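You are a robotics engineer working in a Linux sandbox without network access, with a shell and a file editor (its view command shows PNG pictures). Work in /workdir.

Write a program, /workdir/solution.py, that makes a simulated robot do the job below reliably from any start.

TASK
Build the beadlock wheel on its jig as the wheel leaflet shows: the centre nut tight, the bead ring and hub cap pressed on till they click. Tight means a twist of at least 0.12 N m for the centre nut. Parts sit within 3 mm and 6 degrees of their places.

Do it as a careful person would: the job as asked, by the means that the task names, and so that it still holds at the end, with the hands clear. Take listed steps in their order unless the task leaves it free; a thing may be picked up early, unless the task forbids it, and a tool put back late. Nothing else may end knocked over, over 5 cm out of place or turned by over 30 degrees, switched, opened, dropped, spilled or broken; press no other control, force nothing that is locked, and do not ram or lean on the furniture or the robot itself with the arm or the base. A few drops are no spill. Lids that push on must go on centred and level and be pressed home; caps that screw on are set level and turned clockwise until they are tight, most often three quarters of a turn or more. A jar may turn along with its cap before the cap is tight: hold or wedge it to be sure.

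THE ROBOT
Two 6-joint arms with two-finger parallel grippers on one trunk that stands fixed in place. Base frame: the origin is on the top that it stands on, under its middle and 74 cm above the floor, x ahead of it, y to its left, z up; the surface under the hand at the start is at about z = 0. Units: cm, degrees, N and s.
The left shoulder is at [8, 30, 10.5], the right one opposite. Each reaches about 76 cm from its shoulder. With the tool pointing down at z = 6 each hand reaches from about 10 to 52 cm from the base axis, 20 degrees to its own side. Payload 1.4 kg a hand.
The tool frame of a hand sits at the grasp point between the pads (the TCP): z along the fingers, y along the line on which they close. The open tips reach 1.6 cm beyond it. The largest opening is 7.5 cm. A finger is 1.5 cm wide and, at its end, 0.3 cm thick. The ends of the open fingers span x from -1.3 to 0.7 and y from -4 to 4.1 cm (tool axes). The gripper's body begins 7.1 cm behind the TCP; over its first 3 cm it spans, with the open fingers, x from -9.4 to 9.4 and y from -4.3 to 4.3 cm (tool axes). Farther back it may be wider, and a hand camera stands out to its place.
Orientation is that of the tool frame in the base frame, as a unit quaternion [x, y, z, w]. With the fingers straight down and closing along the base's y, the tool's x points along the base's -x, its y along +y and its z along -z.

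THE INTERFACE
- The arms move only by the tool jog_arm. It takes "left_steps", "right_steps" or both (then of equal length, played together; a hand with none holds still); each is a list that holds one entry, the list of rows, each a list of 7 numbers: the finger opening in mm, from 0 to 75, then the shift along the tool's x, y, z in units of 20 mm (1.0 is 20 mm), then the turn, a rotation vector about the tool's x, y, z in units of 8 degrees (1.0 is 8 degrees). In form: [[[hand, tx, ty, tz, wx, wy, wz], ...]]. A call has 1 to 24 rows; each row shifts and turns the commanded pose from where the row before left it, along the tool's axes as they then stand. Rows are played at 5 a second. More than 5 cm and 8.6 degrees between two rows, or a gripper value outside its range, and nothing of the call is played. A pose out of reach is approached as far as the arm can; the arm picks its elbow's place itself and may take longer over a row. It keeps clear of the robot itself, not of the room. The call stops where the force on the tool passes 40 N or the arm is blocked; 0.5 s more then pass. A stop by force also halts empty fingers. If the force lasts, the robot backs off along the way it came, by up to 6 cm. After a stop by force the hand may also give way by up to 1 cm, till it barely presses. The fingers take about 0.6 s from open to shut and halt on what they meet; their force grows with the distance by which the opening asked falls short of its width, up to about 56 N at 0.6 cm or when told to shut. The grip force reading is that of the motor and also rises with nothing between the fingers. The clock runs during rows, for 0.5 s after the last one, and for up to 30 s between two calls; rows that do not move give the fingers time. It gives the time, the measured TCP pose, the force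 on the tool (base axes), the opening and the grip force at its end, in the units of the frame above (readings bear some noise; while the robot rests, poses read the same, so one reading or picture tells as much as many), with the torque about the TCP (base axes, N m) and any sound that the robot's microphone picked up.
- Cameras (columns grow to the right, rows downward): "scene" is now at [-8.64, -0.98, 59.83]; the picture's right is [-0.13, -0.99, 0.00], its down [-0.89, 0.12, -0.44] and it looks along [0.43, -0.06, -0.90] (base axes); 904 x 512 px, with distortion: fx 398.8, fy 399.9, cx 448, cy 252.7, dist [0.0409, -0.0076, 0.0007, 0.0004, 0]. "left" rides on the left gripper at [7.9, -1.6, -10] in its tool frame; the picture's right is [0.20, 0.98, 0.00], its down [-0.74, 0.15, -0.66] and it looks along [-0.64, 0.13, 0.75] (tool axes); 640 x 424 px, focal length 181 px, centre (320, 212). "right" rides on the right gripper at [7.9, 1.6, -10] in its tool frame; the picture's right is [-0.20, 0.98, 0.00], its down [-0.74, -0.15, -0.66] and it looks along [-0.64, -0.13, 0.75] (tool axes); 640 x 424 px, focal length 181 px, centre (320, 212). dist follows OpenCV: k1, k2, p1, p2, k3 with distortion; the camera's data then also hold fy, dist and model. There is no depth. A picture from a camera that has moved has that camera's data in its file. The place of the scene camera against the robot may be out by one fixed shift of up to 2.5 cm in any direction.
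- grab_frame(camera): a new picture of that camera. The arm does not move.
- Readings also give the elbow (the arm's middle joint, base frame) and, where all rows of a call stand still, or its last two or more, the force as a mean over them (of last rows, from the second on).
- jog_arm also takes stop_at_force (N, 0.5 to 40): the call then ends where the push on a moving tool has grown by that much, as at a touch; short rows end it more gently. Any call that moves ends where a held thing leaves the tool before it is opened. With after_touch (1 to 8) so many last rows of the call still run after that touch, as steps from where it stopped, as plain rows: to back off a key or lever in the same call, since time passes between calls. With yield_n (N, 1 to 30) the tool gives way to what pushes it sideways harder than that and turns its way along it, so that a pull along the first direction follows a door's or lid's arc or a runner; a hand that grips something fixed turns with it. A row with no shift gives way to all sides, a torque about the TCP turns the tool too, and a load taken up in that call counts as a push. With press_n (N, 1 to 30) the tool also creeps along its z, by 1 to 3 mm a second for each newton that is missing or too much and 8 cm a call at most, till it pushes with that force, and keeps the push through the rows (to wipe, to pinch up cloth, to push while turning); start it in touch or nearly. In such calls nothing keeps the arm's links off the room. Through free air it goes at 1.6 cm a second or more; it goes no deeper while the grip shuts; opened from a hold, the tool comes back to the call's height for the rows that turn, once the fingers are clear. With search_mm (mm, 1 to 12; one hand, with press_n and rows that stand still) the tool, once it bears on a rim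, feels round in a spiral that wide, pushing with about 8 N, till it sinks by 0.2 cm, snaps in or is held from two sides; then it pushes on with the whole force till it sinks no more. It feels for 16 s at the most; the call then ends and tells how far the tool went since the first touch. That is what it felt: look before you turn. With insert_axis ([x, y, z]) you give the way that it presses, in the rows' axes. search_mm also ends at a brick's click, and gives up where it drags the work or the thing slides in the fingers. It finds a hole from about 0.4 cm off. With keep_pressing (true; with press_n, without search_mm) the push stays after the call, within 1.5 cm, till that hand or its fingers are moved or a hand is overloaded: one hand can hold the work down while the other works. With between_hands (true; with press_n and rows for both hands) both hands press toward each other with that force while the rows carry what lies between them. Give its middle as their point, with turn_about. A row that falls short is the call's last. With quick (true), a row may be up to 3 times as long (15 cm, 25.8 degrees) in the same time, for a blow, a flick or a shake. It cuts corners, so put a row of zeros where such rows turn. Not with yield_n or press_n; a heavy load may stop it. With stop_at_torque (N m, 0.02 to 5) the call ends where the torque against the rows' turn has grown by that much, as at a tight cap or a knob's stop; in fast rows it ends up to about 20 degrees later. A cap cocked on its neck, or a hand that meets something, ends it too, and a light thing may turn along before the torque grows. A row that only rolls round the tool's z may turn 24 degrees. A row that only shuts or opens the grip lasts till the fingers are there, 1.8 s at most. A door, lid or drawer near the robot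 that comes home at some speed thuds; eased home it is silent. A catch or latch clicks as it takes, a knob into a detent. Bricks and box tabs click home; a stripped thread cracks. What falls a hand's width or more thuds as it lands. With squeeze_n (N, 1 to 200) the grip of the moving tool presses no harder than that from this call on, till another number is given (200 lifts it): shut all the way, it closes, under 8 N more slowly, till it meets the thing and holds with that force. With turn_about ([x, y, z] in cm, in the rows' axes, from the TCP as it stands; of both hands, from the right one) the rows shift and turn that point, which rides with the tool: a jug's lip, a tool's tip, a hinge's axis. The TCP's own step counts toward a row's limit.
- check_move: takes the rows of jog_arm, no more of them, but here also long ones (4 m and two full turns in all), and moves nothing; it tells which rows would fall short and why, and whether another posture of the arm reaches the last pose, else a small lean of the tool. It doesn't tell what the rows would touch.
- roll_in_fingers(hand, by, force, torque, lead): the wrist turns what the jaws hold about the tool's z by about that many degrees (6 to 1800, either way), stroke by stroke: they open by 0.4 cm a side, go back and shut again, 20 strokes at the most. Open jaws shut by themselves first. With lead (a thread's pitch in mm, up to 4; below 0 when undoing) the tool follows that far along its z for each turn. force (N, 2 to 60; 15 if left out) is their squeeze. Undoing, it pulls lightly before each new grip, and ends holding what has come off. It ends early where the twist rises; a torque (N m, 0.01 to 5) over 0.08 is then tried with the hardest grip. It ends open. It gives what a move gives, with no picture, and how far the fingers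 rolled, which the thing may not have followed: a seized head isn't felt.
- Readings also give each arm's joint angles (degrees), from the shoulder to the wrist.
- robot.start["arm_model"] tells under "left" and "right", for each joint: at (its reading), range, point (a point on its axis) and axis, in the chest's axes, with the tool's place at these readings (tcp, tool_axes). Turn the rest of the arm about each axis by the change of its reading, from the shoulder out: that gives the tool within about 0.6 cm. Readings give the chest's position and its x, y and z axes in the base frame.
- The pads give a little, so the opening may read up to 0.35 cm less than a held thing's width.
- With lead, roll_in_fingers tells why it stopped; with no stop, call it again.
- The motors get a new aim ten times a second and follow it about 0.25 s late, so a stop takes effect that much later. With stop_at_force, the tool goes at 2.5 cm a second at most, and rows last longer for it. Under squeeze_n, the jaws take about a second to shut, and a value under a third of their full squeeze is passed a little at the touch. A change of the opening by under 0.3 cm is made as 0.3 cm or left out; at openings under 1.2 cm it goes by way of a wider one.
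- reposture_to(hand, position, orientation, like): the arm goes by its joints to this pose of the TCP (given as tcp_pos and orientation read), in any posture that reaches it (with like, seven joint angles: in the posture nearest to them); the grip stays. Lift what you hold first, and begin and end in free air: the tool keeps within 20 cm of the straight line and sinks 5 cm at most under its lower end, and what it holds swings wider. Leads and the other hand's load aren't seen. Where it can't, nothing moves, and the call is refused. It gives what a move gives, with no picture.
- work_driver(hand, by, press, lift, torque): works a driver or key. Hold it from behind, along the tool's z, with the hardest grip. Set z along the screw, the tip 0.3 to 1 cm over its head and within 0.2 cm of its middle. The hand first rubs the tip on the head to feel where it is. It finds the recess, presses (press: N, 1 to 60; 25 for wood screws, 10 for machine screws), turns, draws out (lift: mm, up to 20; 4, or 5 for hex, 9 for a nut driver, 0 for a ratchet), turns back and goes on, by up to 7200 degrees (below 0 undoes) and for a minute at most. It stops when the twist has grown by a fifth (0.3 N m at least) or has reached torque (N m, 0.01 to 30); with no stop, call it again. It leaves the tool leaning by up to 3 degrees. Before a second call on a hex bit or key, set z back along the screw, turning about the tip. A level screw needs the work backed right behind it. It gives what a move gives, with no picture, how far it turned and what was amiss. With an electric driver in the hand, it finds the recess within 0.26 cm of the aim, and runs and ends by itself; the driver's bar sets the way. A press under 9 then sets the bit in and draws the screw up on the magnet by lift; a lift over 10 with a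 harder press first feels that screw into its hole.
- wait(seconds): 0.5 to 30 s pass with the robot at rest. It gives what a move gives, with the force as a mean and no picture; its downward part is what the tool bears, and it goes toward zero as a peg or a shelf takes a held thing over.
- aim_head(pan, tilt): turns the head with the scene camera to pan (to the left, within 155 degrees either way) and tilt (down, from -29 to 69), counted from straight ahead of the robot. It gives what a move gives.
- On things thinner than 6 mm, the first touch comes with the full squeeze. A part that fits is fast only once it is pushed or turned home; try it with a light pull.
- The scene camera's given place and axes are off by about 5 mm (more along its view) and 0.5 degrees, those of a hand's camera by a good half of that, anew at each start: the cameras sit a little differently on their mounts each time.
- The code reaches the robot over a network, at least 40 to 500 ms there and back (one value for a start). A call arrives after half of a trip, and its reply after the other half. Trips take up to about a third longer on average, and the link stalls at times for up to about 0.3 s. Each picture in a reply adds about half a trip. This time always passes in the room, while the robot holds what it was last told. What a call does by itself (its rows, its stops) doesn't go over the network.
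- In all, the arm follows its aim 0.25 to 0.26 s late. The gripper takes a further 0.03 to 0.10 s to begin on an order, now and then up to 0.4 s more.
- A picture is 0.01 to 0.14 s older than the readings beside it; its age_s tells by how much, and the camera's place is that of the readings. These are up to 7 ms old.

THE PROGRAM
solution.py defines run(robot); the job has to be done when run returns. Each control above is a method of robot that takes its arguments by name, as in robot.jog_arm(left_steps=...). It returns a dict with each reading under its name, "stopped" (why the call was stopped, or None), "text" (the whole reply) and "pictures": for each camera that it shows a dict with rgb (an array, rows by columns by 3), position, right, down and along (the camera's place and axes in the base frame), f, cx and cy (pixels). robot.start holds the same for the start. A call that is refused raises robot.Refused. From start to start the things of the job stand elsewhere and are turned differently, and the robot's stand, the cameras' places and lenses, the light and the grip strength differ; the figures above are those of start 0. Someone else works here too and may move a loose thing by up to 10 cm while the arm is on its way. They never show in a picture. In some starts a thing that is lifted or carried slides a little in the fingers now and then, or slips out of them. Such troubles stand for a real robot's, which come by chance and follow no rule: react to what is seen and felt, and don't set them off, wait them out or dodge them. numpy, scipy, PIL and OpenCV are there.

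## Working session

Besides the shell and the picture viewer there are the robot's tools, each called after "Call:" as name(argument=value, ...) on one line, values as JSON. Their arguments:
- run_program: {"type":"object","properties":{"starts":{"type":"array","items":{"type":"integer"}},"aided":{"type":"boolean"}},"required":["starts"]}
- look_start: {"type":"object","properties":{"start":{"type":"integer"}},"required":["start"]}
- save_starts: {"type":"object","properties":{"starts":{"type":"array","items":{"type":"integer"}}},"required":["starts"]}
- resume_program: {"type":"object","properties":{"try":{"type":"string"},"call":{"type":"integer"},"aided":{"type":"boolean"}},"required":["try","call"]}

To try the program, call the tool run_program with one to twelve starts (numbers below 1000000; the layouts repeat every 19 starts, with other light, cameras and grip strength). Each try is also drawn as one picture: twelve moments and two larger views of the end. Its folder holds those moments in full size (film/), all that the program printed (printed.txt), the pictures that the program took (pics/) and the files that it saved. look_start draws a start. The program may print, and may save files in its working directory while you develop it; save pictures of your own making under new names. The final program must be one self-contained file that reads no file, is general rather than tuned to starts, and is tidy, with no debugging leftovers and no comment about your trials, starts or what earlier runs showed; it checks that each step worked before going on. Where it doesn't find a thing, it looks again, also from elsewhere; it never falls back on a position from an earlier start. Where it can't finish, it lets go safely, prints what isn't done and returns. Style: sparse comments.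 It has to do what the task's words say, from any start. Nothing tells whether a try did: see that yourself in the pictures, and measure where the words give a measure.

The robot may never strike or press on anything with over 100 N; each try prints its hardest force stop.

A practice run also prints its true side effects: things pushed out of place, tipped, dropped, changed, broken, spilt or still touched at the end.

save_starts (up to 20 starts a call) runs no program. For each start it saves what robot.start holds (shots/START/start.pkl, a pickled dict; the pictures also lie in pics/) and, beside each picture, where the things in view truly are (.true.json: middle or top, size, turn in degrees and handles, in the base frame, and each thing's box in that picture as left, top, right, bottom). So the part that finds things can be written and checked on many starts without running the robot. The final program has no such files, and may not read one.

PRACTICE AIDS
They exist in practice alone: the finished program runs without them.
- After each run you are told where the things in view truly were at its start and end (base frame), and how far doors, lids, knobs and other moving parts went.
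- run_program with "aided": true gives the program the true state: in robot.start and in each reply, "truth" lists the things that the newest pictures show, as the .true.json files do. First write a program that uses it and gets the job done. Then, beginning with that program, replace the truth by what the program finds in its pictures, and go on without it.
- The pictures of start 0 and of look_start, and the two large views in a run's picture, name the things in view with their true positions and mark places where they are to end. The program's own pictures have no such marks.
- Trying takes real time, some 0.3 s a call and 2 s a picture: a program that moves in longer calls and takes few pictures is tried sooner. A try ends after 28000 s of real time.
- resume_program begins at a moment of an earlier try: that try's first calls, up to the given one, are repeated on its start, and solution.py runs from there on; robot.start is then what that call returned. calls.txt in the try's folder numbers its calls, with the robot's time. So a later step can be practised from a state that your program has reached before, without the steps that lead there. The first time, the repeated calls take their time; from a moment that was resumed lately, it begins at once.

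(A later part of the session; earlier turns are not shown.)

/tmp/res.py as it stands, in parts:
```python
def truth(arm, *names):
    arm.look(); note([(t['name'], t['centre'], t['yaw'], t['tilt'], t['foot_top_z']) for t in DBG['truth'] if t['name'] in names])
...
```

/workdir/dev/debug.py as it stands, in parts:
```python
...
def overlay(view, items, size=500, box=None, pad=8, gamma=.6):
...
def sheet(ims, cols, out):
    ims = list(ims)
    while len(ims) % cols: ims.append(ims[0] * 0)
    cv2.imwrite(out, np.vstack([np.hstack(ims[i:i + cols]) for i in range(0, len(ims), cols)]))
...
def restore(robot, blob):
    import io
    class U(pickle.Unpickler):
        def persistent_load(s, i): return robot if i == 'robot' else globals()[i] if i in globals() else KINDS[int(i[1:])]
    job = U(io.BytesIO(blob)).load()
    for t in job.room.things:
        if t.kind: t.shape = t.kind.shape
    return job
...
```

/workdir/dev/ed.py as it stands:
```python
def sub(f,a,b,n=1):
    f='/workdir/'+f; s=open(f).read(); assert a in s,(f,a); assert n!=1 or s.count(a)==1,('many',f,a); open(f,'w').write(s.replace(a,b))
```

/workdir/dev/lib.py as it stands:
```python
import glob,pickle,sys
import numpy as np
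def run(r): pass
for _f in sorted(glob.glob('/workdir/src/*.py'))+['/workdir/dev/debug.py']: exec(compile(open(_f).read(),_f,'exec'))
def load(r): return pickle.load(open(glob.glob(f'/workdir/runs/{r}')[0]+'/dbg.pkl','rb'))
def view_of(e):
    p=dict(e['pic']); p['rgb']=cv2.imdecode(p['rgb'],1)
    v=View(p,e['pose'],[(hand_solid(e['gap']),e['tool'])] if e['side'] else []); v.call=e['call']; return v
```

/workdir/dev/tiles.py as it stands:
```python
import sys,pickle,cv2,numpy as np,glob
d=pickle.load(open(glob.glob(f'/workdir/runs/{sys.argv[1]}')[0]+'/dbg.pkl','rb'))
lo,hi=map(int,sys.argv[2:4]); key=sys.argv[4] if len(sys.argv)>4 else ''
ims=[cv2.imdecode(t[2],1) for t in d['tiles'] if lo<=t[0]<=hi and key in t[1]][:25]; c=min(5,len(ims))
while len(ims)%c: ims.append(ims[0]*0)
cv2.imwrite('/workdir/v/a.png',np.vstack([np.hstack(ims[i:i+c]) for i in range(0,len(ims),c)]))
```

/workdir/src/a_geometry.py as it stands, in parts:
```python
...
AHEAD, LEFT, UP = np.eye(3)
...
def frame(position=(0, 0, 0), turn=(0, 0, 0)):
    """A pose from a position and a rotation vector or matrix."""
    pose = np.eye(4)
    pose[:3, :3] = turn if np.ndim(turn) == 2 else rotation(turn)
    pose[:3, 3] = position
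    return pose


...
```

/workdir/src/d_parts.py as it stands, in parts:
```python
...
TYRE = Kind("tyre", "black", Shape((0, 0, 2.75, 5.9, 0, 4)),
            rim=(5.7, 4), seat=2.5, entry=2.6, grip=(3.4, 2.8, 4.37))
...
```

```bash
cd /workdir; grep -v settle runs/024_start0/notes.txt | awk '/===== inner ring/,/===== bead ring/' | cut -c1-200 | head -90
```

```text
[142] ===== inner ring
[142] plan inner ring left 1.49 pitch 0.00 [ 73.65   2.62 124.37  51.69  88.94  49.21]
[146]   track inner ring [-0.01 -0.01  0.  ] [0. 0. 0.] 0.46 0.46 17
[146] plan inner ring left 1.00 pitch 0.00 [ 73.68   2.65 124.35  51.69  88.94  49.22]
[149] gripped 5.31 21.00 [-0.01  0.    2.54]
[153]   grip [-0.99  0.32 -0.76] [ 0.24 -1.37  0.  ] 0.43 0.19 5.31
[153]   wheel [ 0.58 -0.35 -0.28] -2.19 0.33
[158]   work 0 2.07 -> [0.19 0.68 9.39] [-0.2  1.6  0.1] 5.31
[159]   work 0 0.94 -> [0.44 0.13 0.76] [-0.5  0.5  2. ] 5.31
[163]   wheel [0.16 0.45 0.17] -2.19 0.42
[163] seated inner ring [0.13 0.11 0.46] [-0.07 -0.44 -0.  ] 0.59 0.30
[163] ===== tyre
[163] plan tyre left 0.69 pitch 0.00 [12.13 41.4  66.85 71.03 89.59  6.11]
[165]   track tyre [0.52 0.36 0.  ] [0. 0. 0.] 0.20 0.20 19
[165] plan tyre left 0.18 pitch 0.00 [11.48 42.41 65.14 71.73 89.6   6.17]
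[169] gripped 3.56 20.80 [ 0.06 -4.37  4.24]
[172]   grip [-0.11  0.13 -0.39] [ 0.66 -0.64  0.39] 0.18 0.17 3.46
[172]   wheel [-0.63 -0.19 -0.  ] -2.19 0.10
[177]   work 0 3.10 -> [ 2.08 -0.93 20.39] [1.5 0.9 0.8] 3.46
[178]   work 0 2.04 -> [ 0.7   0.77 11.84] [-0.8  0.4 -1. ] 3.46
[179]   work 0.17 1.18 -> [0.76 0.97 9.23] [ 0.6 -0.8  0.7] 3.46
[180]   work 0.34 0.92 -> [0.7  0.38 8.66] [ 0.5 -0.4  1.7] 3.46
[181]   work 0.51 0.87 -> [1.11 0.55 8.39] [ 0.4 -0.5  1.9] 3.46
[183]   grip [ 0.03 -0.32 -0.04] [0.5  0.12 0.01] 0.16 0.15 3.46
[183]   wheel [-0.49 -0.01 -0.02] -2.19 0.09
[186]   work 0 3.05 -> [ 0.06  0.52 17.71] [-0.7  0.1 -1.3] 3.46
[187]   work 0 1.77 -> [0.52 0.33 8.33] [-0.2  0.6  0. ] 3.46
[188]   work 0 0.83 -> [-0.04  0.27  7.06] [0.6 0.6 2.4] 3.46
[189]   work 0.17 0.71 -> [0.19 0.39 7.73] [1.  0.  2.5] 3.46
[190]   work 0.34 0.77 -> [ 0.18 -0.06  7.68] [-0.5  1.   1.1] 3.46
[191]   work 0.51 0.77 -> [0.35 0.07 7.31] [0.1 0.5 1.6] 3.46
[193]   grip [ 0.18 -0.1  -0.24] [0.2  0.19 0.07] 0.16 0.15 3.46
[193]   wheel [-0.87 -0.04 -0.04] -2.19 0.09
[194]   work 0 3.06 -> [ 0.78  1.06 17.48] [-0.3  0.  -1.6] 3.46
[195]   work 0 1.75 -> [0.78 0.16 8.21] [2.8 0.6 2. ] 3.46
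[196]   work 0 0.82 -> [0.57 0.32 6.88] [1.2 0.5 5. ] 3.46
[197]   work 0.17 0.69 -> [0.25 0.4  6.58] [ 0.6 -0.8  2. ] 3.46
[198]   work 0.34 0.66 -> [-0.02  0.07  6.14] [0.5 0.9 3.1] 3.46
[199]   work 0.51 0.61 -> [ 0.74 -0.17  5.34] [0.4 0.1 1.6] 3.46
[200] TROUBLE the tyre would not go into its place
[209] plan tyre left 0.18 pitch 0.00 [11.48 42.41 65.14 71.73 89.6   6.17]
[211]   track tyre [-0.31 -0.28  0.  ] [0. 0. 0.] 0.25 0.25 19
[211] plan tyre left 0.19 pitch 0.00 [11.96 41.88 66.04 71.36 89.6   6.14]
[214] gripped 3.46 21.60 [ 0.04 -4.37  4.35]
[216]   grip [-0.69 -0.16  0.09] [ 0.82 -1.    0.15] 0.15 0.14 3.50
[217] RESYNC [ 0.68  0.01 -0.42  3.48 -3.    0.53] [-0.5  0.1  1.5]
[219]   grip [ 0.21  0.52 -0.79] [-0.16 -0.48  0.31] 0.12 0.12 3.46
[219]   wheel [ 0.7  -0.44  0.08] -2.19 0.04
[220] RESYNC [-0.05  0.76  0.95 -3.35  2.37 -0.27] [ 0.1 -1.1 -0.9]
[225]   grip [ 0.19  0.04 -0.26] [-0.01  0.05  0.1 ] 0.10 0.10 3.46
[225]   wheel [0.61 0.15 0.02] -2.19 0.02
[230]   work 0 3.23 -> [-0.13  0.88 17.81] [ 0.2 -1.  -1.6] 3.46
[231]   work 0 1.78 -> [ 1.27 -1.35 11.64] [ 1.8 -0.5  2.6] 3.46
[232]   work 0.17 1.16 -> [-0.61  0.09  9.45] [-0.1  0.3 -0.8] 3.46
[233]   work 0.34 0.95 -> [-1.22 -0.78  7.67] [ 0.9 -0.6  1.4] 3.46
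[234]   work 0.51 0.77 -> [ 0.51 -0.88  0.27] [ 1.4 -1.7 -0.2] 3.46
[235]   work 0 0.03 -> [ 0.77 -1.22  0.22] [ 1.9 -1.5  2.3] 3.46
[239]   wheel [-0.37  0.02 -0.01] -2.19 0.00
[239] seated tyre [-0.43  0.67  0.85] [0.47 0.32 0.  ] 0.09 0.08
[239] ===== front rim half
[239] plan front rim half left 0.62 pitch 0.00 [39.82 50.04 55.06 73.86 89.21 -2.07]
[241]   track front rim half [-0.15  0.03  0.  ] [  0.     0.   -29.87] 0.22 0.22 16
[241] plan front rim half left 0.69 pitch 0.00 [39.92 49.6  55.85 73.51 89.21 -2.07]
[244] gripped 1.82 21.50 [-0.02 -0.    2.81]
[247]   grip [ 0.45 -0.02 -1.23] [-0.23 -0.65 -0.  ] 0.19 0.19 1.82
[247]   wheel [0.71 0.06 0.07] -2.19 0.00
[250]   work 0 4.19 -> [ 0.48 -0.15 31.16] [-0.4 -0.2 -0.2] 1.82
[251]   work 0 3.12 -> [-0.49  0.12 23.41] [0.8 0.1 1.1] 1.82
[252]   work 0.17 2.34 -> [ 1.28  0.01 16.13] [ 1.5 -0.2  0.6] 1.82
[253]   work 0 1.61 -> [1.03 0.02 9.38] [ 1.8 -0.2  2.6] 1.82
[254]   work 0.17 0.94 -> [ 0.9  -0.38  8.83] [0.6 0.2 2.9] 1.82
[255]   work 0.34 0.88 -> [ 1.21 -0.34  8.59] [1.2 0.  3. ] 1.82
[256]   work 0.51 0.86 -> [ 0.87 -0.38  8.24] [ 0.5 -0.3  3.6] 1.82
[258]   grip [ 1.02 -0.06 -0.04] [ 0.25  3.14 -0.  ] 0.16 0.17 1.78
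[258]   wheel [-0.23  0.43 -0.02] -2.19 -0.01
[260]   grip [ 0.1  -0.02 -0.15] [ 0.12  0.43 -0.  ] 0.17 0.16 1.78
[260]   wheel [0.09 0.47 0.01] -2.19 -0.02
[261]   work 0 4.13 -> [ 0.6  -0.46 30.28] [ 0.3  0.1 -0.2] 1.78
[262]   work 0 3.03 -> [ 0.11 -0.41 18.31] [ 0.8 -0.4  0.1] 1.78
[263]   work 0 1.83 -> [-0.13 -0.24  9.84] [0.7 0.  3.9] 1.78
[264]   work 0.17 0.98 -> [-0.    0.33 10.17] [1.1 0.1 2.8] 1.78
[265]   work 0.34 1.02 -> [ 0.24 -0.51  9.71] [ 0.6 -0.9  2.9] 1.78
[266]   work 0.51 0.97 -> [-0.76 -0.82  9.76] [ 1.  -0.4  1.8] 1.78
[268]   grip [ 0.18  0.   -0.02] [0.16 0.72 0.  ] 0.17 0.16 1.78
[268]   wheel [ 0.19 -0.11  0.03] -2.19 -0.00
[272]   work 0 4.18 -> [-0.34 -0.59 29.68] [ 0.5  0.  -0.1] 1.78
[273]   work 0 2.97 -> [-0.31 -0.1  18.48] [-0.2 -0.7  0.4] 1.78
[274]   work 0 1.85 -> [-0.35 -0.09 10.08] [ 1.2 -0.3  1.4] 1.78
[275]   work 0.17 1.01 -> [0.07 0.55 9.75] [ 0.5 -1.   2.6] 1.78
[276]   work 0.34 0.98 -> [-0.58 -0.39  9.56] [0.6 0.5 3.2] 1.78
```

View /workdir/runs/024_start0/film.png

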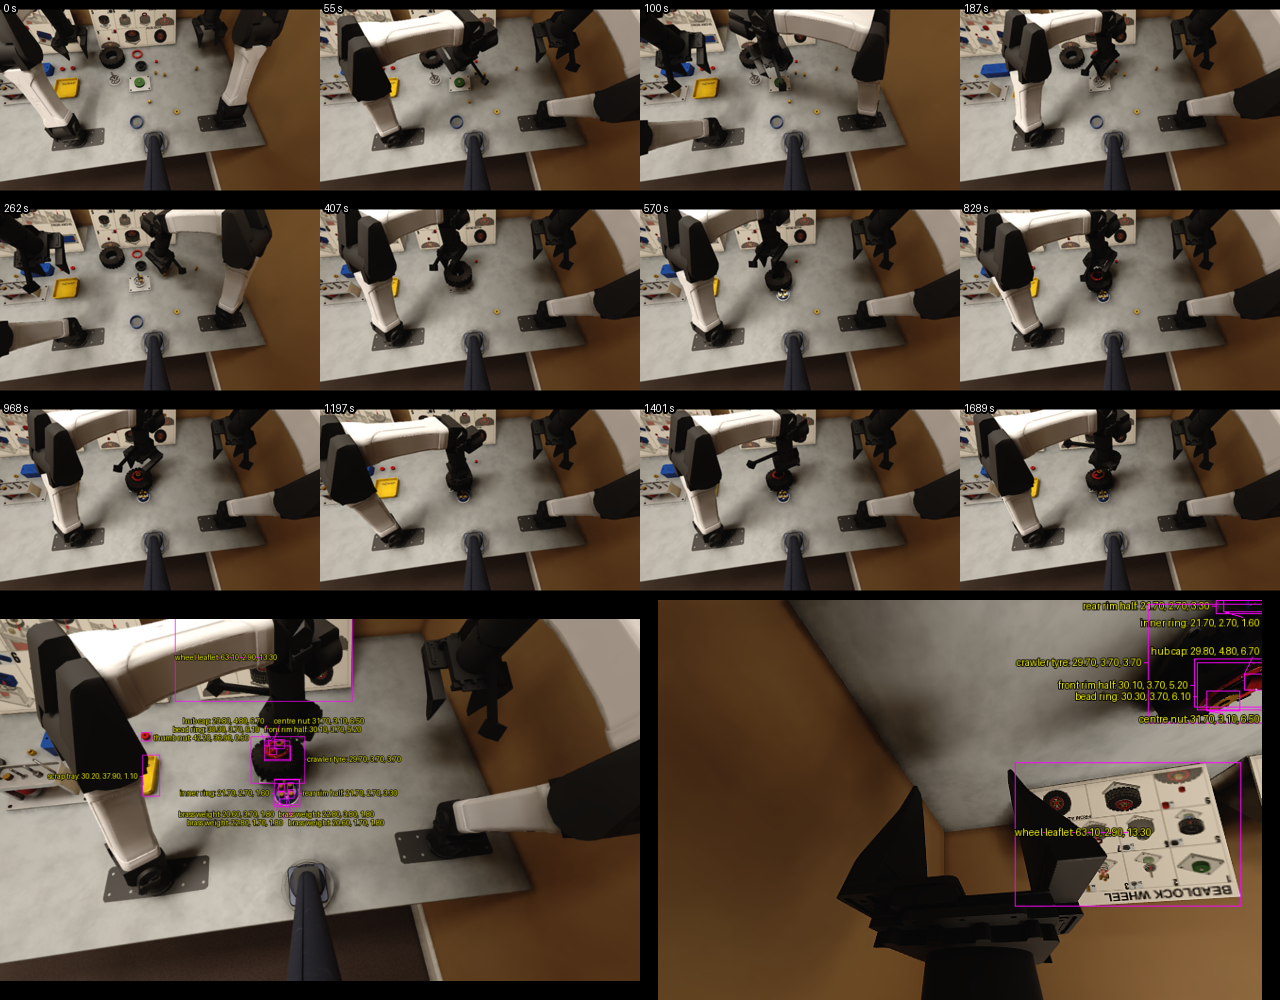

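```bash
cd /workdir/dev; cat > truth.py <<'E'
import sys,pickle,glob,numpy as np
d=pickle.load(open(glob.glob(f'/workdir/runs/{sys.argv[1]}')[0]+'/dbg.pkl','rb'))
lo,hi=(map(int,sys.argv[2:4]) if len(sys.argv)>3 else (0,9999)); last={}
for e in d['views']:
    T=e['truth'] or []
    if isinstance(T,dict): T=T.get('things') or [t for v in T.values() for t in v]
    out=[]
    for t in T:
        k=t['name']; c=(*t['centre'],t.get('yaw',0)/50)
        L=last.setdefault(k,[])
        if not any(np.abs(np.array(c)-o).max()<.06 for o in (L if 'weight' in k or 'thumb' in k else L[-1:])):
            if L and ('weight' not in k or len(L)>=4) and 'thumb' not in k: out.append(f"{k[:7]} {t['centre']} {t.get('yaw')}"+(f" {t['size']}" if '-s' in sys.argv else ''))
            L.append(c)
    if out and lo<=e['call']<=hi: print(e['call'],' | '.join(out))
E
python3 truth.py 024_start0 140 260; echo; python3 truth.py 024_start4 140 300; echo; python3 truth.py 024_start2 140 260; cd ..; for s in 1 2 4; do echo $s; grep -v settle runs/024_start$s/notes.txt | awk '/===== tyre/,/===== front/' | cut -c1-200 | head -24; done
```

```text
142 brass w [28.2, 4.9, 4.0] -84.0
153 inner r [29.3, 3.9, 5.8] -89.0
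163 brass w [28.2, 2.9, 4.0] -112.0 | inner r [29.3, 3.9, 3.8] -89.0
172 brass w [30.2, 4.9, 4.0] 15.0 | brass w [30.2, 2.8, 4.0] -80.0 | brass w [28.1, 4.9, 4.0] -84.0 | inner r [29.1, 3.8, 3.8] -89.0 | crawler [29.4, 3.7, 8.1] 151.0
183 inner r [29.2, 3.7, 6.0] -90.0 | crawler [29.5, 3.6, 7.9] 152.0
193 rear ri [29.1, 3.8, 5.5] -90.0 | brass w [28.0, 2.8, 4.0] -112.0 | inner r [29.2, 3.8, 6.1] -91.0 | crawler [29.4, 3.7, 7.9] 152.0
211 rear ri [29.2, 3.9, 5.5] -90.0 | inner r [29.2, 3.8, 3.8] -91.0 | crawler [45.6, 16.8, 2.0] -176.0
216 rear ri [28.6, 3.5, 5.8] -89.0 | brass w [29.8, 4.7, 4.6] 16.0 | brass w [27.7, 2.6, 4.1] -112.0 | brass w [29.8, 2.6, 4.4] -80.0 | brass w [27.7, 4.7, 4.3] -83.0 | inner r [28.8, 3.7, 4.2] -90.0 | crawler [31.4, 3.9, 10.8] 155.0
219 rear ri [23.8, 2.8, 4.3] -92.0 | brass w [25.4, 3.9, 3.5] 14.0 | brass w [23.4, 1.9, 2.4] -113.0 | brass w [25.3, 1.7, 3.3] -82.0 | brass w [23.5, 4.0, 2.6] -86.0 | inner r [24.5, 2.9, 2.8] -93.0 | crawler [30.3, 3.7, 8.0] 155.0
225 crawler [29.5, 3.8, 8.3] 156.0
239 rear ri [22.5, 2.7, 3.7] -90.0 | brass w [23.7, 3.8, 2.4] 19.0 | brass w [21.6, 1.7, 2.1] -112.0 | brass w [23.7, 1.7, 2.4] -79.0 | brass w [21.6, 3.8, 2.1] -83.0 | inner r [22.7, 2.7, 2.1] -91.0 | crawler [29.1, 3.9, 4.8] 156.0
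247 front r [29.2, 3.8, 10.4] -155.0
258 rear ri [22.2, 2.7, 3.7] -89.0 | brass w [23.4, 3.8, 2.4] 19.0 | brass w [21.3, 1.6, 2.1] -111.0 | brass w [23.4, 1.6, 2.4] -79.0 | brass w [21.3, 3.7, 2.1] -83.0 | inner r [22.4, 2.7, 2.0] -91.0 | crawler [28.9, 3.9, 4.8] 156.0 | front r [29.5, 3.9, 10.4] -156.0
260 front r [29.2, 4.0, 10.1] -155.0

145 brass w [23.2, -0.1, 4.0] 15.0
156 inner r [24.5, -1.0, 6.3] -170.0
166 inner r [24.3, -1.1, 3.8] -169.0
175 rear ri [23.9, -1.3, 5.7] -90.0 | brass w [23.0, -2.2, 4.1] 57.0 | brass w [22.9, -0.2, 4.1] 15.0 | brass w [25.1, -0.2, 4.3] -10.0 | brass w [25.1, -2.3, 4.2] -176.0 | inner r [24.0, -1.2, 4.0] -168.0 | crawler [26.5, -1.2, 10.7] 176.0
177 rear ri [20.6, -1.2, 5.4] -93.0 | brass w [20.6, -2.3, 3.6] 61.0 | brass w [20.7, -0.2, 3.6] 17.0 | brass w [22.4, -0.2, 4.9] -14.0 | brass w [22.3, -2.3, 4.9] -176.0 | inner r [21.6, -1.3, 4.1] -167.0 | crawler [21.6, -1.2, 9.1] 174.0
182 rear ri [20.6, -0.9, 5.2] -90.0 | brass w [20.2, -2.0, 3.5] 59.0 | brass w [20.2, 0.1, 3.4] 18.0 | brass w [22.2, 0.1, 4.2] -10.0 | brass w [22.1, -2.0, 4.3] -174.0 | inner r [21.3, -1.0, 3.7] -167.0 | crawler [22.4, -0.9, 9.2] 175.0
187 rear ri [20.9, -0.8, 5.3] -89.0 | brass w [20.3, -1.9, 3.6] 59.0 | brass w [20.3, 0.2, 3.5] 18.0 | brass w [22.3, 0.3, 4.2] -9.0 | brass w [22.3, -1.9, 4.3] -174.0 | inner r [21.4, -0.8, 3.7] -167.0 | crawler [22.9, -0.8, 9.2] 176.0
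199 rear ri [24.7, -0.9, 6.1] -95.0 | brass w [23.3, -1.8, 4.8] 53.0 | brass w [23.5, 0.3, 4.8] 11.0 | brass w [25.5, 0.0, 4.3] -16.0 | brass w [25.3, -2.1, 4.4] 179.0 | inner r [24.4, -0.8, 4.4] -175.0 | crawler [26.8, -2.3, 7.3] 178.0
206 rear ri [24.2, -1.1, 5.5] -92.0 | brass w [23.1, -2.0, 4.0] 55.0 | brass w [23.2, 0.0, 4.0] 15.0 | brass w [25.2, 0.0, 4.0] -14.0 | brass w [25.2, -2.1, 4.0] -179.0 | inner r [24.1, -1.1, 3.8] -171.0 | crawler [24.2, -1.1, 8.4] 177.0
214 crawler [24.1, -1.4, 8.3] 176.0
234 inner r [24.2, -1.1, 3.8] -171.0 | crawler [37.9, 4.7, 2.0] -172.0
241 brass w [23.2, -2.1, 4.0] 55.0 | brass w [25.3, -0.1, 4.0] -16.0 | crawler [24.2, -1.2, 7.8] 178.0
253 brass w [23.1, -2.1, 4.0] 54.0 | brass w [23.1, 0.0, 4.0] 15.0 | inner r [24.2, -1.3, 5.9] -178.0 | crawler [24.4, -1.4, 7.8] 177.0
256 inner r [24.1, -0.9, 5.9] -178.0 | crawler [24.3, -1.0, 7.8] 177.0
267 brass w [25.2, -0.1, 4.0] -16.0 | inner r [23.9, -1.0, 4.4] -178.0 | crawler [24.2, -1.2, 7.9] 177.0
284 inner r [24.1, -1.1, 3.8] 177.0 | crawler [37.5, 4.5, 2.0] -169.0
291 rear ri [18.7, -2.0, 4.3] -102.0 | brass w [18.2, -2.6, 2.3] 47.0 | brass w [18.6, -0.6, 2.7] 5.0 | brass w [20.5, -1.1, 3.6] -33.0 | brass w [20.1, -3.2, 3.2] 170.0 | inner r [19.4, -1.9, 2.8] 163.0 | crawler [24.2, -1.0, 7.2] -179.0

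143 brass w [30.3, 4.9, 10.4] 97.0
145 brass w [30.3, 4.9, 5.5] 97.0
154 brass w [30.3, 4.9, 4.0] 98.0
167 inner r [29.2, 3.9, 6.0] -170.0
174 inner r [29.2, 3.9, 3.8] -171.0
183 rear ri [27.3, 1.4, 5.5] 93.0 | brass w [28.8, 0.9, 4.0] 139.0 | brass w [26.7, 1.0, 3.5] 103.0 | brass w [26.6, 3.0, 4.3] 167.0 | brass w [28.7, 2.9, 4.8] 99.0 | inner r [27.8, 2.0, 4.0] -174.0 | crawler [28.6, 2.5, 9.8] 100.0
188 rear ri [27.0, 1.1, 5.3] 94.0 | brass w [28.5, 0.6, 3.9] 139.0 | brass w [26.5, 0.8, 3.2] 104.0 | brass w [26.4, 2.7, 4.1] 165.0 | brass w [28.4, 2.5, 4.8] 100.0 | inner r [27.5, 1.7, 3.9] -175.0 | crawler [28.1, 2.0, 9.3] 100.0
193 rear ri [27.1, 1.2, 5.3] 91.0 | brass w [26.5, 0.8, 3.3] 101.0 | brass w [26.5, 2.8, 4.1] 165.0 | brass w [28.5, 2.6, 4.6] 97.0 | inner r [27.6, 1.8, 3.8] -175.0 | crawler [28.5, 2.3, 9.2] 98.0
200 rear ri [25.2, -2.6, 3.9] 103.0 | brass w [26.4, -3.1, 2.2] 151.0 | brass w [24.3, -3.5, 2.1] 114.0 | brass w [23.9, -1.5, 2.6] -179.0 | brass w [26.0, -1.0, 2.7] 111.0 | inner r [25.1, -2.2, 2.2] -159.0 | crawler [30.6, 3.5, 4.3] 102.0
1
[131] ===== tyre
[131] plan tyre right 0.18 pitch 0.00 [13.26 23.38 95.42 62.86 88.58 35.39]
[133]   track tyre [0.32 0.43 0.  ] [0. 0. 0.] 0.26 0.26 19
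[133] plan tyre right 0.18 pitch 0.00 [13.8  24.35 94.02 63.29 88.58 35.5 ]
[136] gripped 3.51 21.10 [0.09 4.37 4.5 ]
[139]   grip [0.43 0.23 0.39] [-0.62  1.4   0.45] 0.21 0.19 3.51
[139]   wheel [-0.15 -0.19 -0.05] 0.77 0.28
[142]   work 0 3.01 -> [-0.73  1.05 18.3 ] [ 0.2 -0.2 -0.5] 3.51
[143]   work 0 1.83 -> [0.01 0.55 7.  ] [ 0.1  0.3 -0.4] 3.51
[144]   work 0 0.70 -> [ 0.24  0.56 -2.44] [ 0.3 -0.5  1.1] 3.51
[148]   wheel [ 0.07 -0.06  0.04] 0.77 0.39
[148] seated tyre [-0.61 -0.48  2.35] [-0.12 -0.83  0.  ] 0.46 0.43
[148] ===== front rim half
2
[174] ===== tyre
[174] plan tyre left 0.30 pitch 0.00 [ 12.5   19.81  99.54  57.67  89.1  -35.84]
[176]   track tyre [0.38 0.64 0.  ] [0. 0. 0.] 0.31 0.31 19
[176] plan tyre left 0.29 pitch 0.00 [ 11.13  20.29  98.88  57.85  89.12 -35.81]
[179] gripped 3.46 24.20 [ 0.01 -4.37  4.5 ]
[180] RESYNC [ 0.59 -1.15 -0.31  0.24 -3.57  0.15] [-0.5 -0.7  3.4]
[183]   grip [0.16 0.22 0.07] [0.23 0.07 0.1 ] 0.11 0.11 3.51
[183]   wheel [-0.18 -0.34  0.01] 0.83 -0.05
[188]   grip [0.02 0.01 0.16] [ 0.01 -0.02  0.03] 0.11 0.11 3.51
[188]   wheel [ 0.47 -0.19  0.04] 0.83 -0.02
[193]   grip [-0.11  0.11 -0.27] [ 0.39 -0.15  0.06] 0.10 0.09 3.56
[193]   wheel [ 0.45 -0.02  0.01] 0.83 -0.03
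[194] EXTRA jog_arm {'stopped in row 6 (left hand)': 'the held thing left the tool; the commanded pose is now the measured one'}
[194] STOP stopped in row 6 (left hand): the held thing left the tool; the commanded pose is now the measured one [32.13 10.71  8.27] [-0.3  1.3 -0.3] [ 0.01  0.02 -0.03] 0.00
[194] TROUBLE stopped in row 6 (left hand): the held thing left the tool; the commanded pose is now the measured one
[198] ===== lost
[208] Traceback (most recent call last):
  File "solution.py", line 1468, in fit
    return Handling(self.bench).fit(part)
           ~~~~~~~~~~~~~~~~~~~~~~~~^^^^^^
  File "solution.py", line 1335, in fit
    seat = self.seat(arm)
  File "solution.py", line 1307, in seat
    if self.work_in(arm, self.line_up(arm, seat)):
4
[166] ===== tyre
[166] plan tyre left 0.89 pitch 0.00 [31.9  39.68 69.12 68.03 87.96  6.2 ]
[170]   track tyre [0.16 0.2  0.  ] [0. 0. 0.] 0.27 0.27 19
[170] plan tyre left 0.39 pitch 0.00 [31.55 39.69 69.11 68.03 87.97  6.2 ]
[173] gripped 3.47 21.30 [ 0.04 -4.37  4.29]
[175]   grip [-0.65 -0.49  0.48] [ 0.74 -0.77 -0.06] 0.17 0.16 3.49
[177]   grip [-0.38 -0.25 -0.04] [ 0.55 -0.75  0.17] 0.17 0.18 3.49
[177]   wheel [ 0.66 -0.21  0.05] 0.54 -0.02
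[182]   grip [-0.23  0.01  0.18] [ 0.13 -0.48  0.1 ] 0.19 0.18 3.49
[182]   wheel [ 0.19  0.2  -0.01] 0.54 -0.03
[187]   grip [ 0.29 -0.07  0.24] [ 0.07 -0.01  0.23] 0.08 0.08 3.49
[187]   wheel [0.01 0.3  0.01] 0.54 0.01
[192]   work 0 3.31 -> [-11.3    5.47  26.38] [-4.5 -0.7  8. ] 3.53
[193]   work 0.17 2.64 -> [ 9.63 -2.93 13.63] [-3.1 -0.5  3.8] 3.53
[194]   work 0 1.36 -> [ 9.44 -2.92 11.34] [-1.6  0.6 10.6] 3.53
[195]   work 0.17 1.13 -> [ 9.42 -3.38 11.59] [-0.7  0.9 10. ] 3.53
[196]   work 0.34 1.16 -> [ 9.57 -3.44 11.7 ] [-1.3  1.2  9.7] 3.53
[197]   work 0.51 1.17 -> [10.1  -3.89 11.57] [-0.6  0.   9.2] 3.53
[199]   grip [ 0.18  0.24 -0.64] [ 0.16 -0.08  0.22] 0.10 0.09 3.53
[199]   wheel [0.4  0.44 0.01] 0.54 0.37
[200] RESYNC [-0.25  1.13  0.79 -5.18  4.28  0.81] [ 1.  -1.2  0.4]
[202] RESYNC [-0.25 -0.06 -0.1   0.03  1.37 -0.2 ] [ 0.7 -0.1  2.2]
[206]   grip [ 0.    0.29 -0.42] [ 0.07 -0.06  0.11] 0.07 0.07 3.53
[206]   wheel [-0.14  0.28 -0.06] 0.54 0.03
```

```bash
cd /workdir/dev; python3 tiles.py 024_start0 160 240
```

```text
(no output)
```

View /workdir/v/a.png

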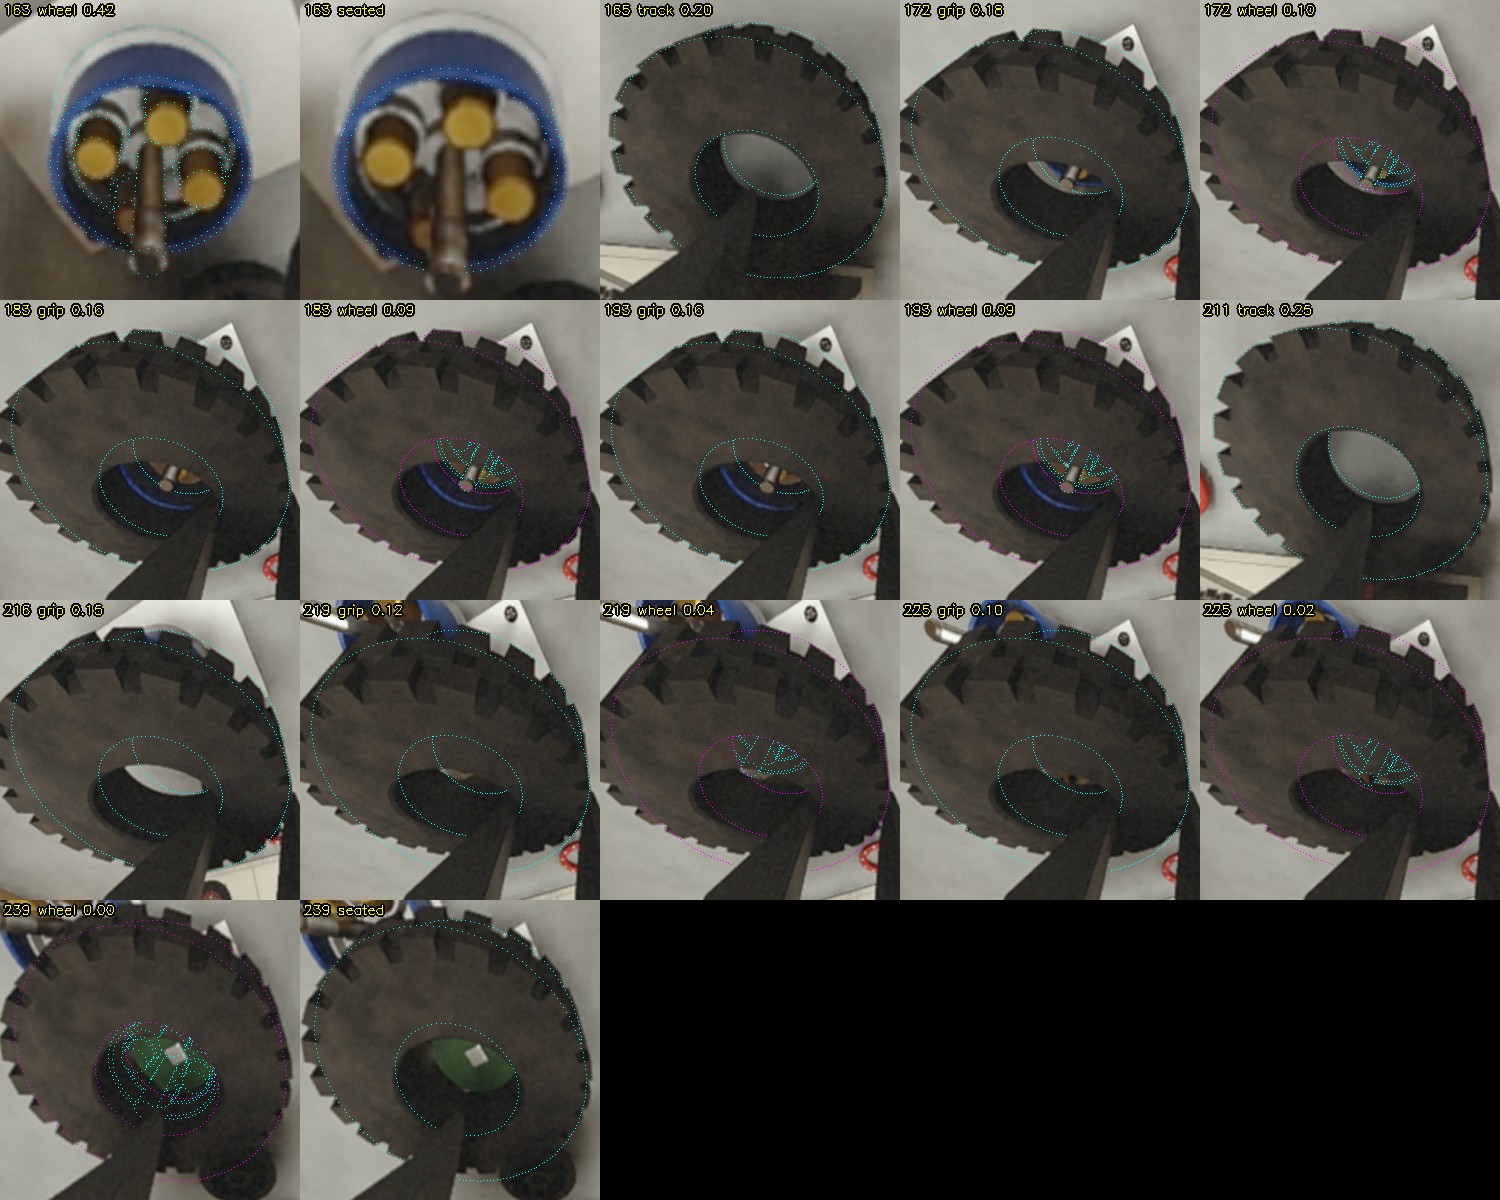

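```bash
cd /workdir/dev; cat >> lib.py <<'E'
def things(e):
    T=e['truth'] or []
    return (T.get('things') or [t for v in T.values() for t in v]) if isinstance(T,dict) else T
def job_at(d,call=None):
    return restore(None,d['states'][max(c for c in d['states'] if call is None or c<=call)])
def offset(d):
    "vision frame minus truth"
    tr=next(t['centre'] for e in d['views'] for t in things(e) if t['name']=='gearbox leaflet')
    return job_at(d).bench.jig.place-(tr[0]-33.85,tr[1]-49.5,0)
E
cat > t.py <<'E'
from lib import *
ims=[]
for r,c in (('024_start1',133),('024_start1',148),('024_start2',176),('024_start1',139)):
    d=load(r); e=next(e for e in d['views'] if e['call']==c); v=view_of(e); t=next(t for t in things(e) if 'tyre' in t['name']); print(t,offset(d))
    ims.append(overlay(v,[(TYRE.shape,frame(t['centre']+offset(d)-2*UP))],700,gamma=.5))
sheet(ims,2,'/workdir/v/a.png')
E
python3 t.py
```

```text
{'name': 'crawler tyre', 'centre': [38.9, -15.1, 2.0], 'size': [12.0, 12.0, 4.0], 'yaw': -93.0, 'tilt': 0, 'foot_top_z': [0.0, 4.0]} [ 0.39 -0.32 -0.  ]
{'name': 'crawler tyre', 'centre': [29.3, -36.2, 4.5], 'size': [12.0, 12.0, 4.0], 'yaw': -94.0, 'tilt': 0, 'foot_top_z': [2.5, 6.5]} [ 0.39 -0.32 -0.  ]Traceback (most recent call last):
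  File "/workdir/dev/t.py", line 4, in <module>
    d=load(r); e=next(e for e in d['views'] if e['call']==c); v=view_of(e); t=next(t for t in things(e) if 'tyre' in t['name']); print(t,offset(d))
                                                                                                                                         ~~~~~~^^^
  File "/workdir/dev/lib.py", line 16, in offset
    tr=next(t['centre'] for e in d['views'] for t in things(e) if t['name']=='gearbox leaflet')
StopIteration
```

View /workdir/v/a.png

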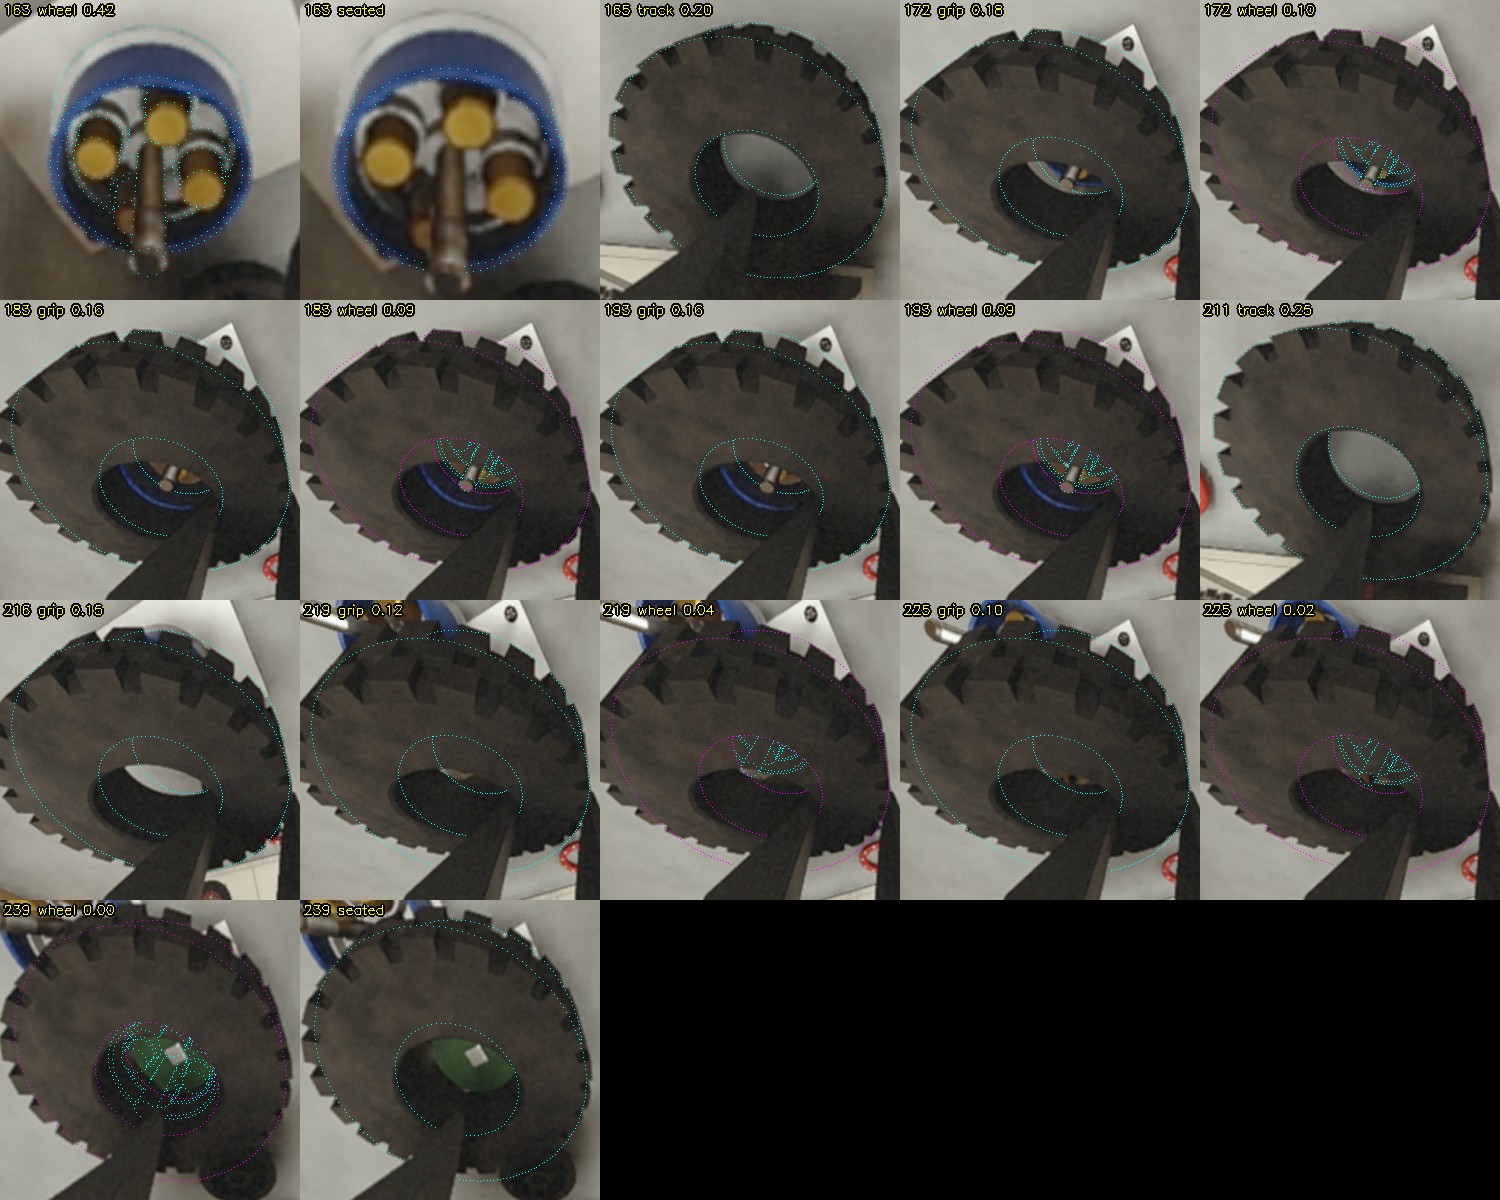

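```bash
cd /workdir/dev; python3 - <<'E'
from ed import sub
sub('dev/lib.py',"""    tr=next(t['centre'] for e in d['views'] for t in things(e) if t['name']=='gearbox leaflet')
    return job_at(d).bench.jig.place-(tr[0]-33.85,tr[1]-49.5,0)""","""    tr=next(t['centre'] for e in d['views'] for t in things(e) if t['name']=='scrap tray')
    return job_at(d).bench.jig.place-(tr[0]-.95,tr[1]-34,0)""")
sub('dev/truth.py',"""{t.get('yaw')}\"""","""{t.get('yaw'):.0f} t{t.get('tilt')}\"""")
E
python3 truth.py 024_start0 160 215;python3 truth.py 024_start1 130 150; python3 truth.py 024_start4 235 270; python3 t.py
```

```text
163 brass w [28.2, 2.9, 4.0] -112 t0 | inner r [29.3, 3.9, 3.8] -89 t0
172 brass w [30.2, 4.9, 4.0] 15 t0 | brass w [30.2, 2.8, 4.0] -80 t0 | brass w [28.1, 4.9, 4.0] -84 t0 | inner r [29.1, 3.8, 3.8] -89 t0 | crawler [29.4, 3.7, 8.1] 151 t10
183 inner r [29.2, 3.7, 6.0] -90 t0 | crawler [29.5, 3.6, 7.9] 152 t9
193 rear ri [29.1, 3.8, 5.5] -90 t0 | brass w [28.0, 2.8, 4.0] -112 t0 | inner r [29.2, 3.8, 6.1] -91 t0 | crawler [29.4, 3.7, 7.9] 152 t9
211 rear ri [29.2, 3.9, 5.5] -90 t0 | inner r [29.2, 3.8, 3.8] -91 t0 | crawler [45.6, 16.8, 2.0] -176 t0
131 brass w [30.2, -35.1, 4.0] 94 t0 | inner r [29.1, -36.1, 3.8] 19 t0
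139 inner r [29.2, -36.1, 3.8] 19 t0 | crawler [29.3, -36.3, 7.6] -94 t1
148 brass w [28.1, -37.1, 4.0] 22 t0 | crawler [29.3, -36.2, 4.5] -94 t0
241 brass w [23.2, -2.1, 4.0] 55 t0 | brass w [25.3, -0.1, 4.0] -16 t0 | crawler [24.2, -1.2, 7.8] 178 t13
253 brass w [23.1, -2.1, 4.0] 54 t0 | brass w [23.1, 0.0, 4.0] 15 t0 | inner r [24.2, -1.3, 5.9] -178 t1 | crawler [24.4, -1.4, 7.8] 177 t9
256 inner r [24.1, -0.9, 5.9] -178 t2 | crawler [24.3, -1.0, 7.8] 177 t10
267 brass w [25.2, -0.1, 4.0] -16 t0 | inner r [23.9, -1.0, 4.4] -178 t13 | crawler [24.2, -1.2, 7.9] 177 t10
{'name': 'crawler tyre', 'centre': [38.9, -15.1, 2.0], 'size': [12.0, 12.0, 4.0], 'yaw': -93.0, 'tilt': 0, 'foot_top_z': [0.0, 4.0]} [ 0.39 -0.32 -0.  ]
{'name': 'crawler tyre', 'centre': [29.3, -36.2, 4.5], 'size': [12.0, 12.0, 4.0], 'yaw': -94.0, 'tilt': 0, 'foot_top_z': [2.5, 6.5]} [ 0.39 -0.32 -0.  ]
{'name': 'crawler tyre', 'centre': [35.9, 22.9, 2.0], 'size': [12.0, 12.0, 4.0], 'yaw': 82.0, 'tilt': 0, 'foot_top_z': [0.0, 4.0]} [-0.86  0.64 -0.  ]
{'name': 'crawler tyre', 'centre': [29.3, -36.3, 7.6], 'size': [12.0, 12.0, 4.0], 'yaw': -94.0, 'tilt': 1, 'foot_top_z': [5.5, 9.8]} [ 0.39 -0.32 -0.  ]
```

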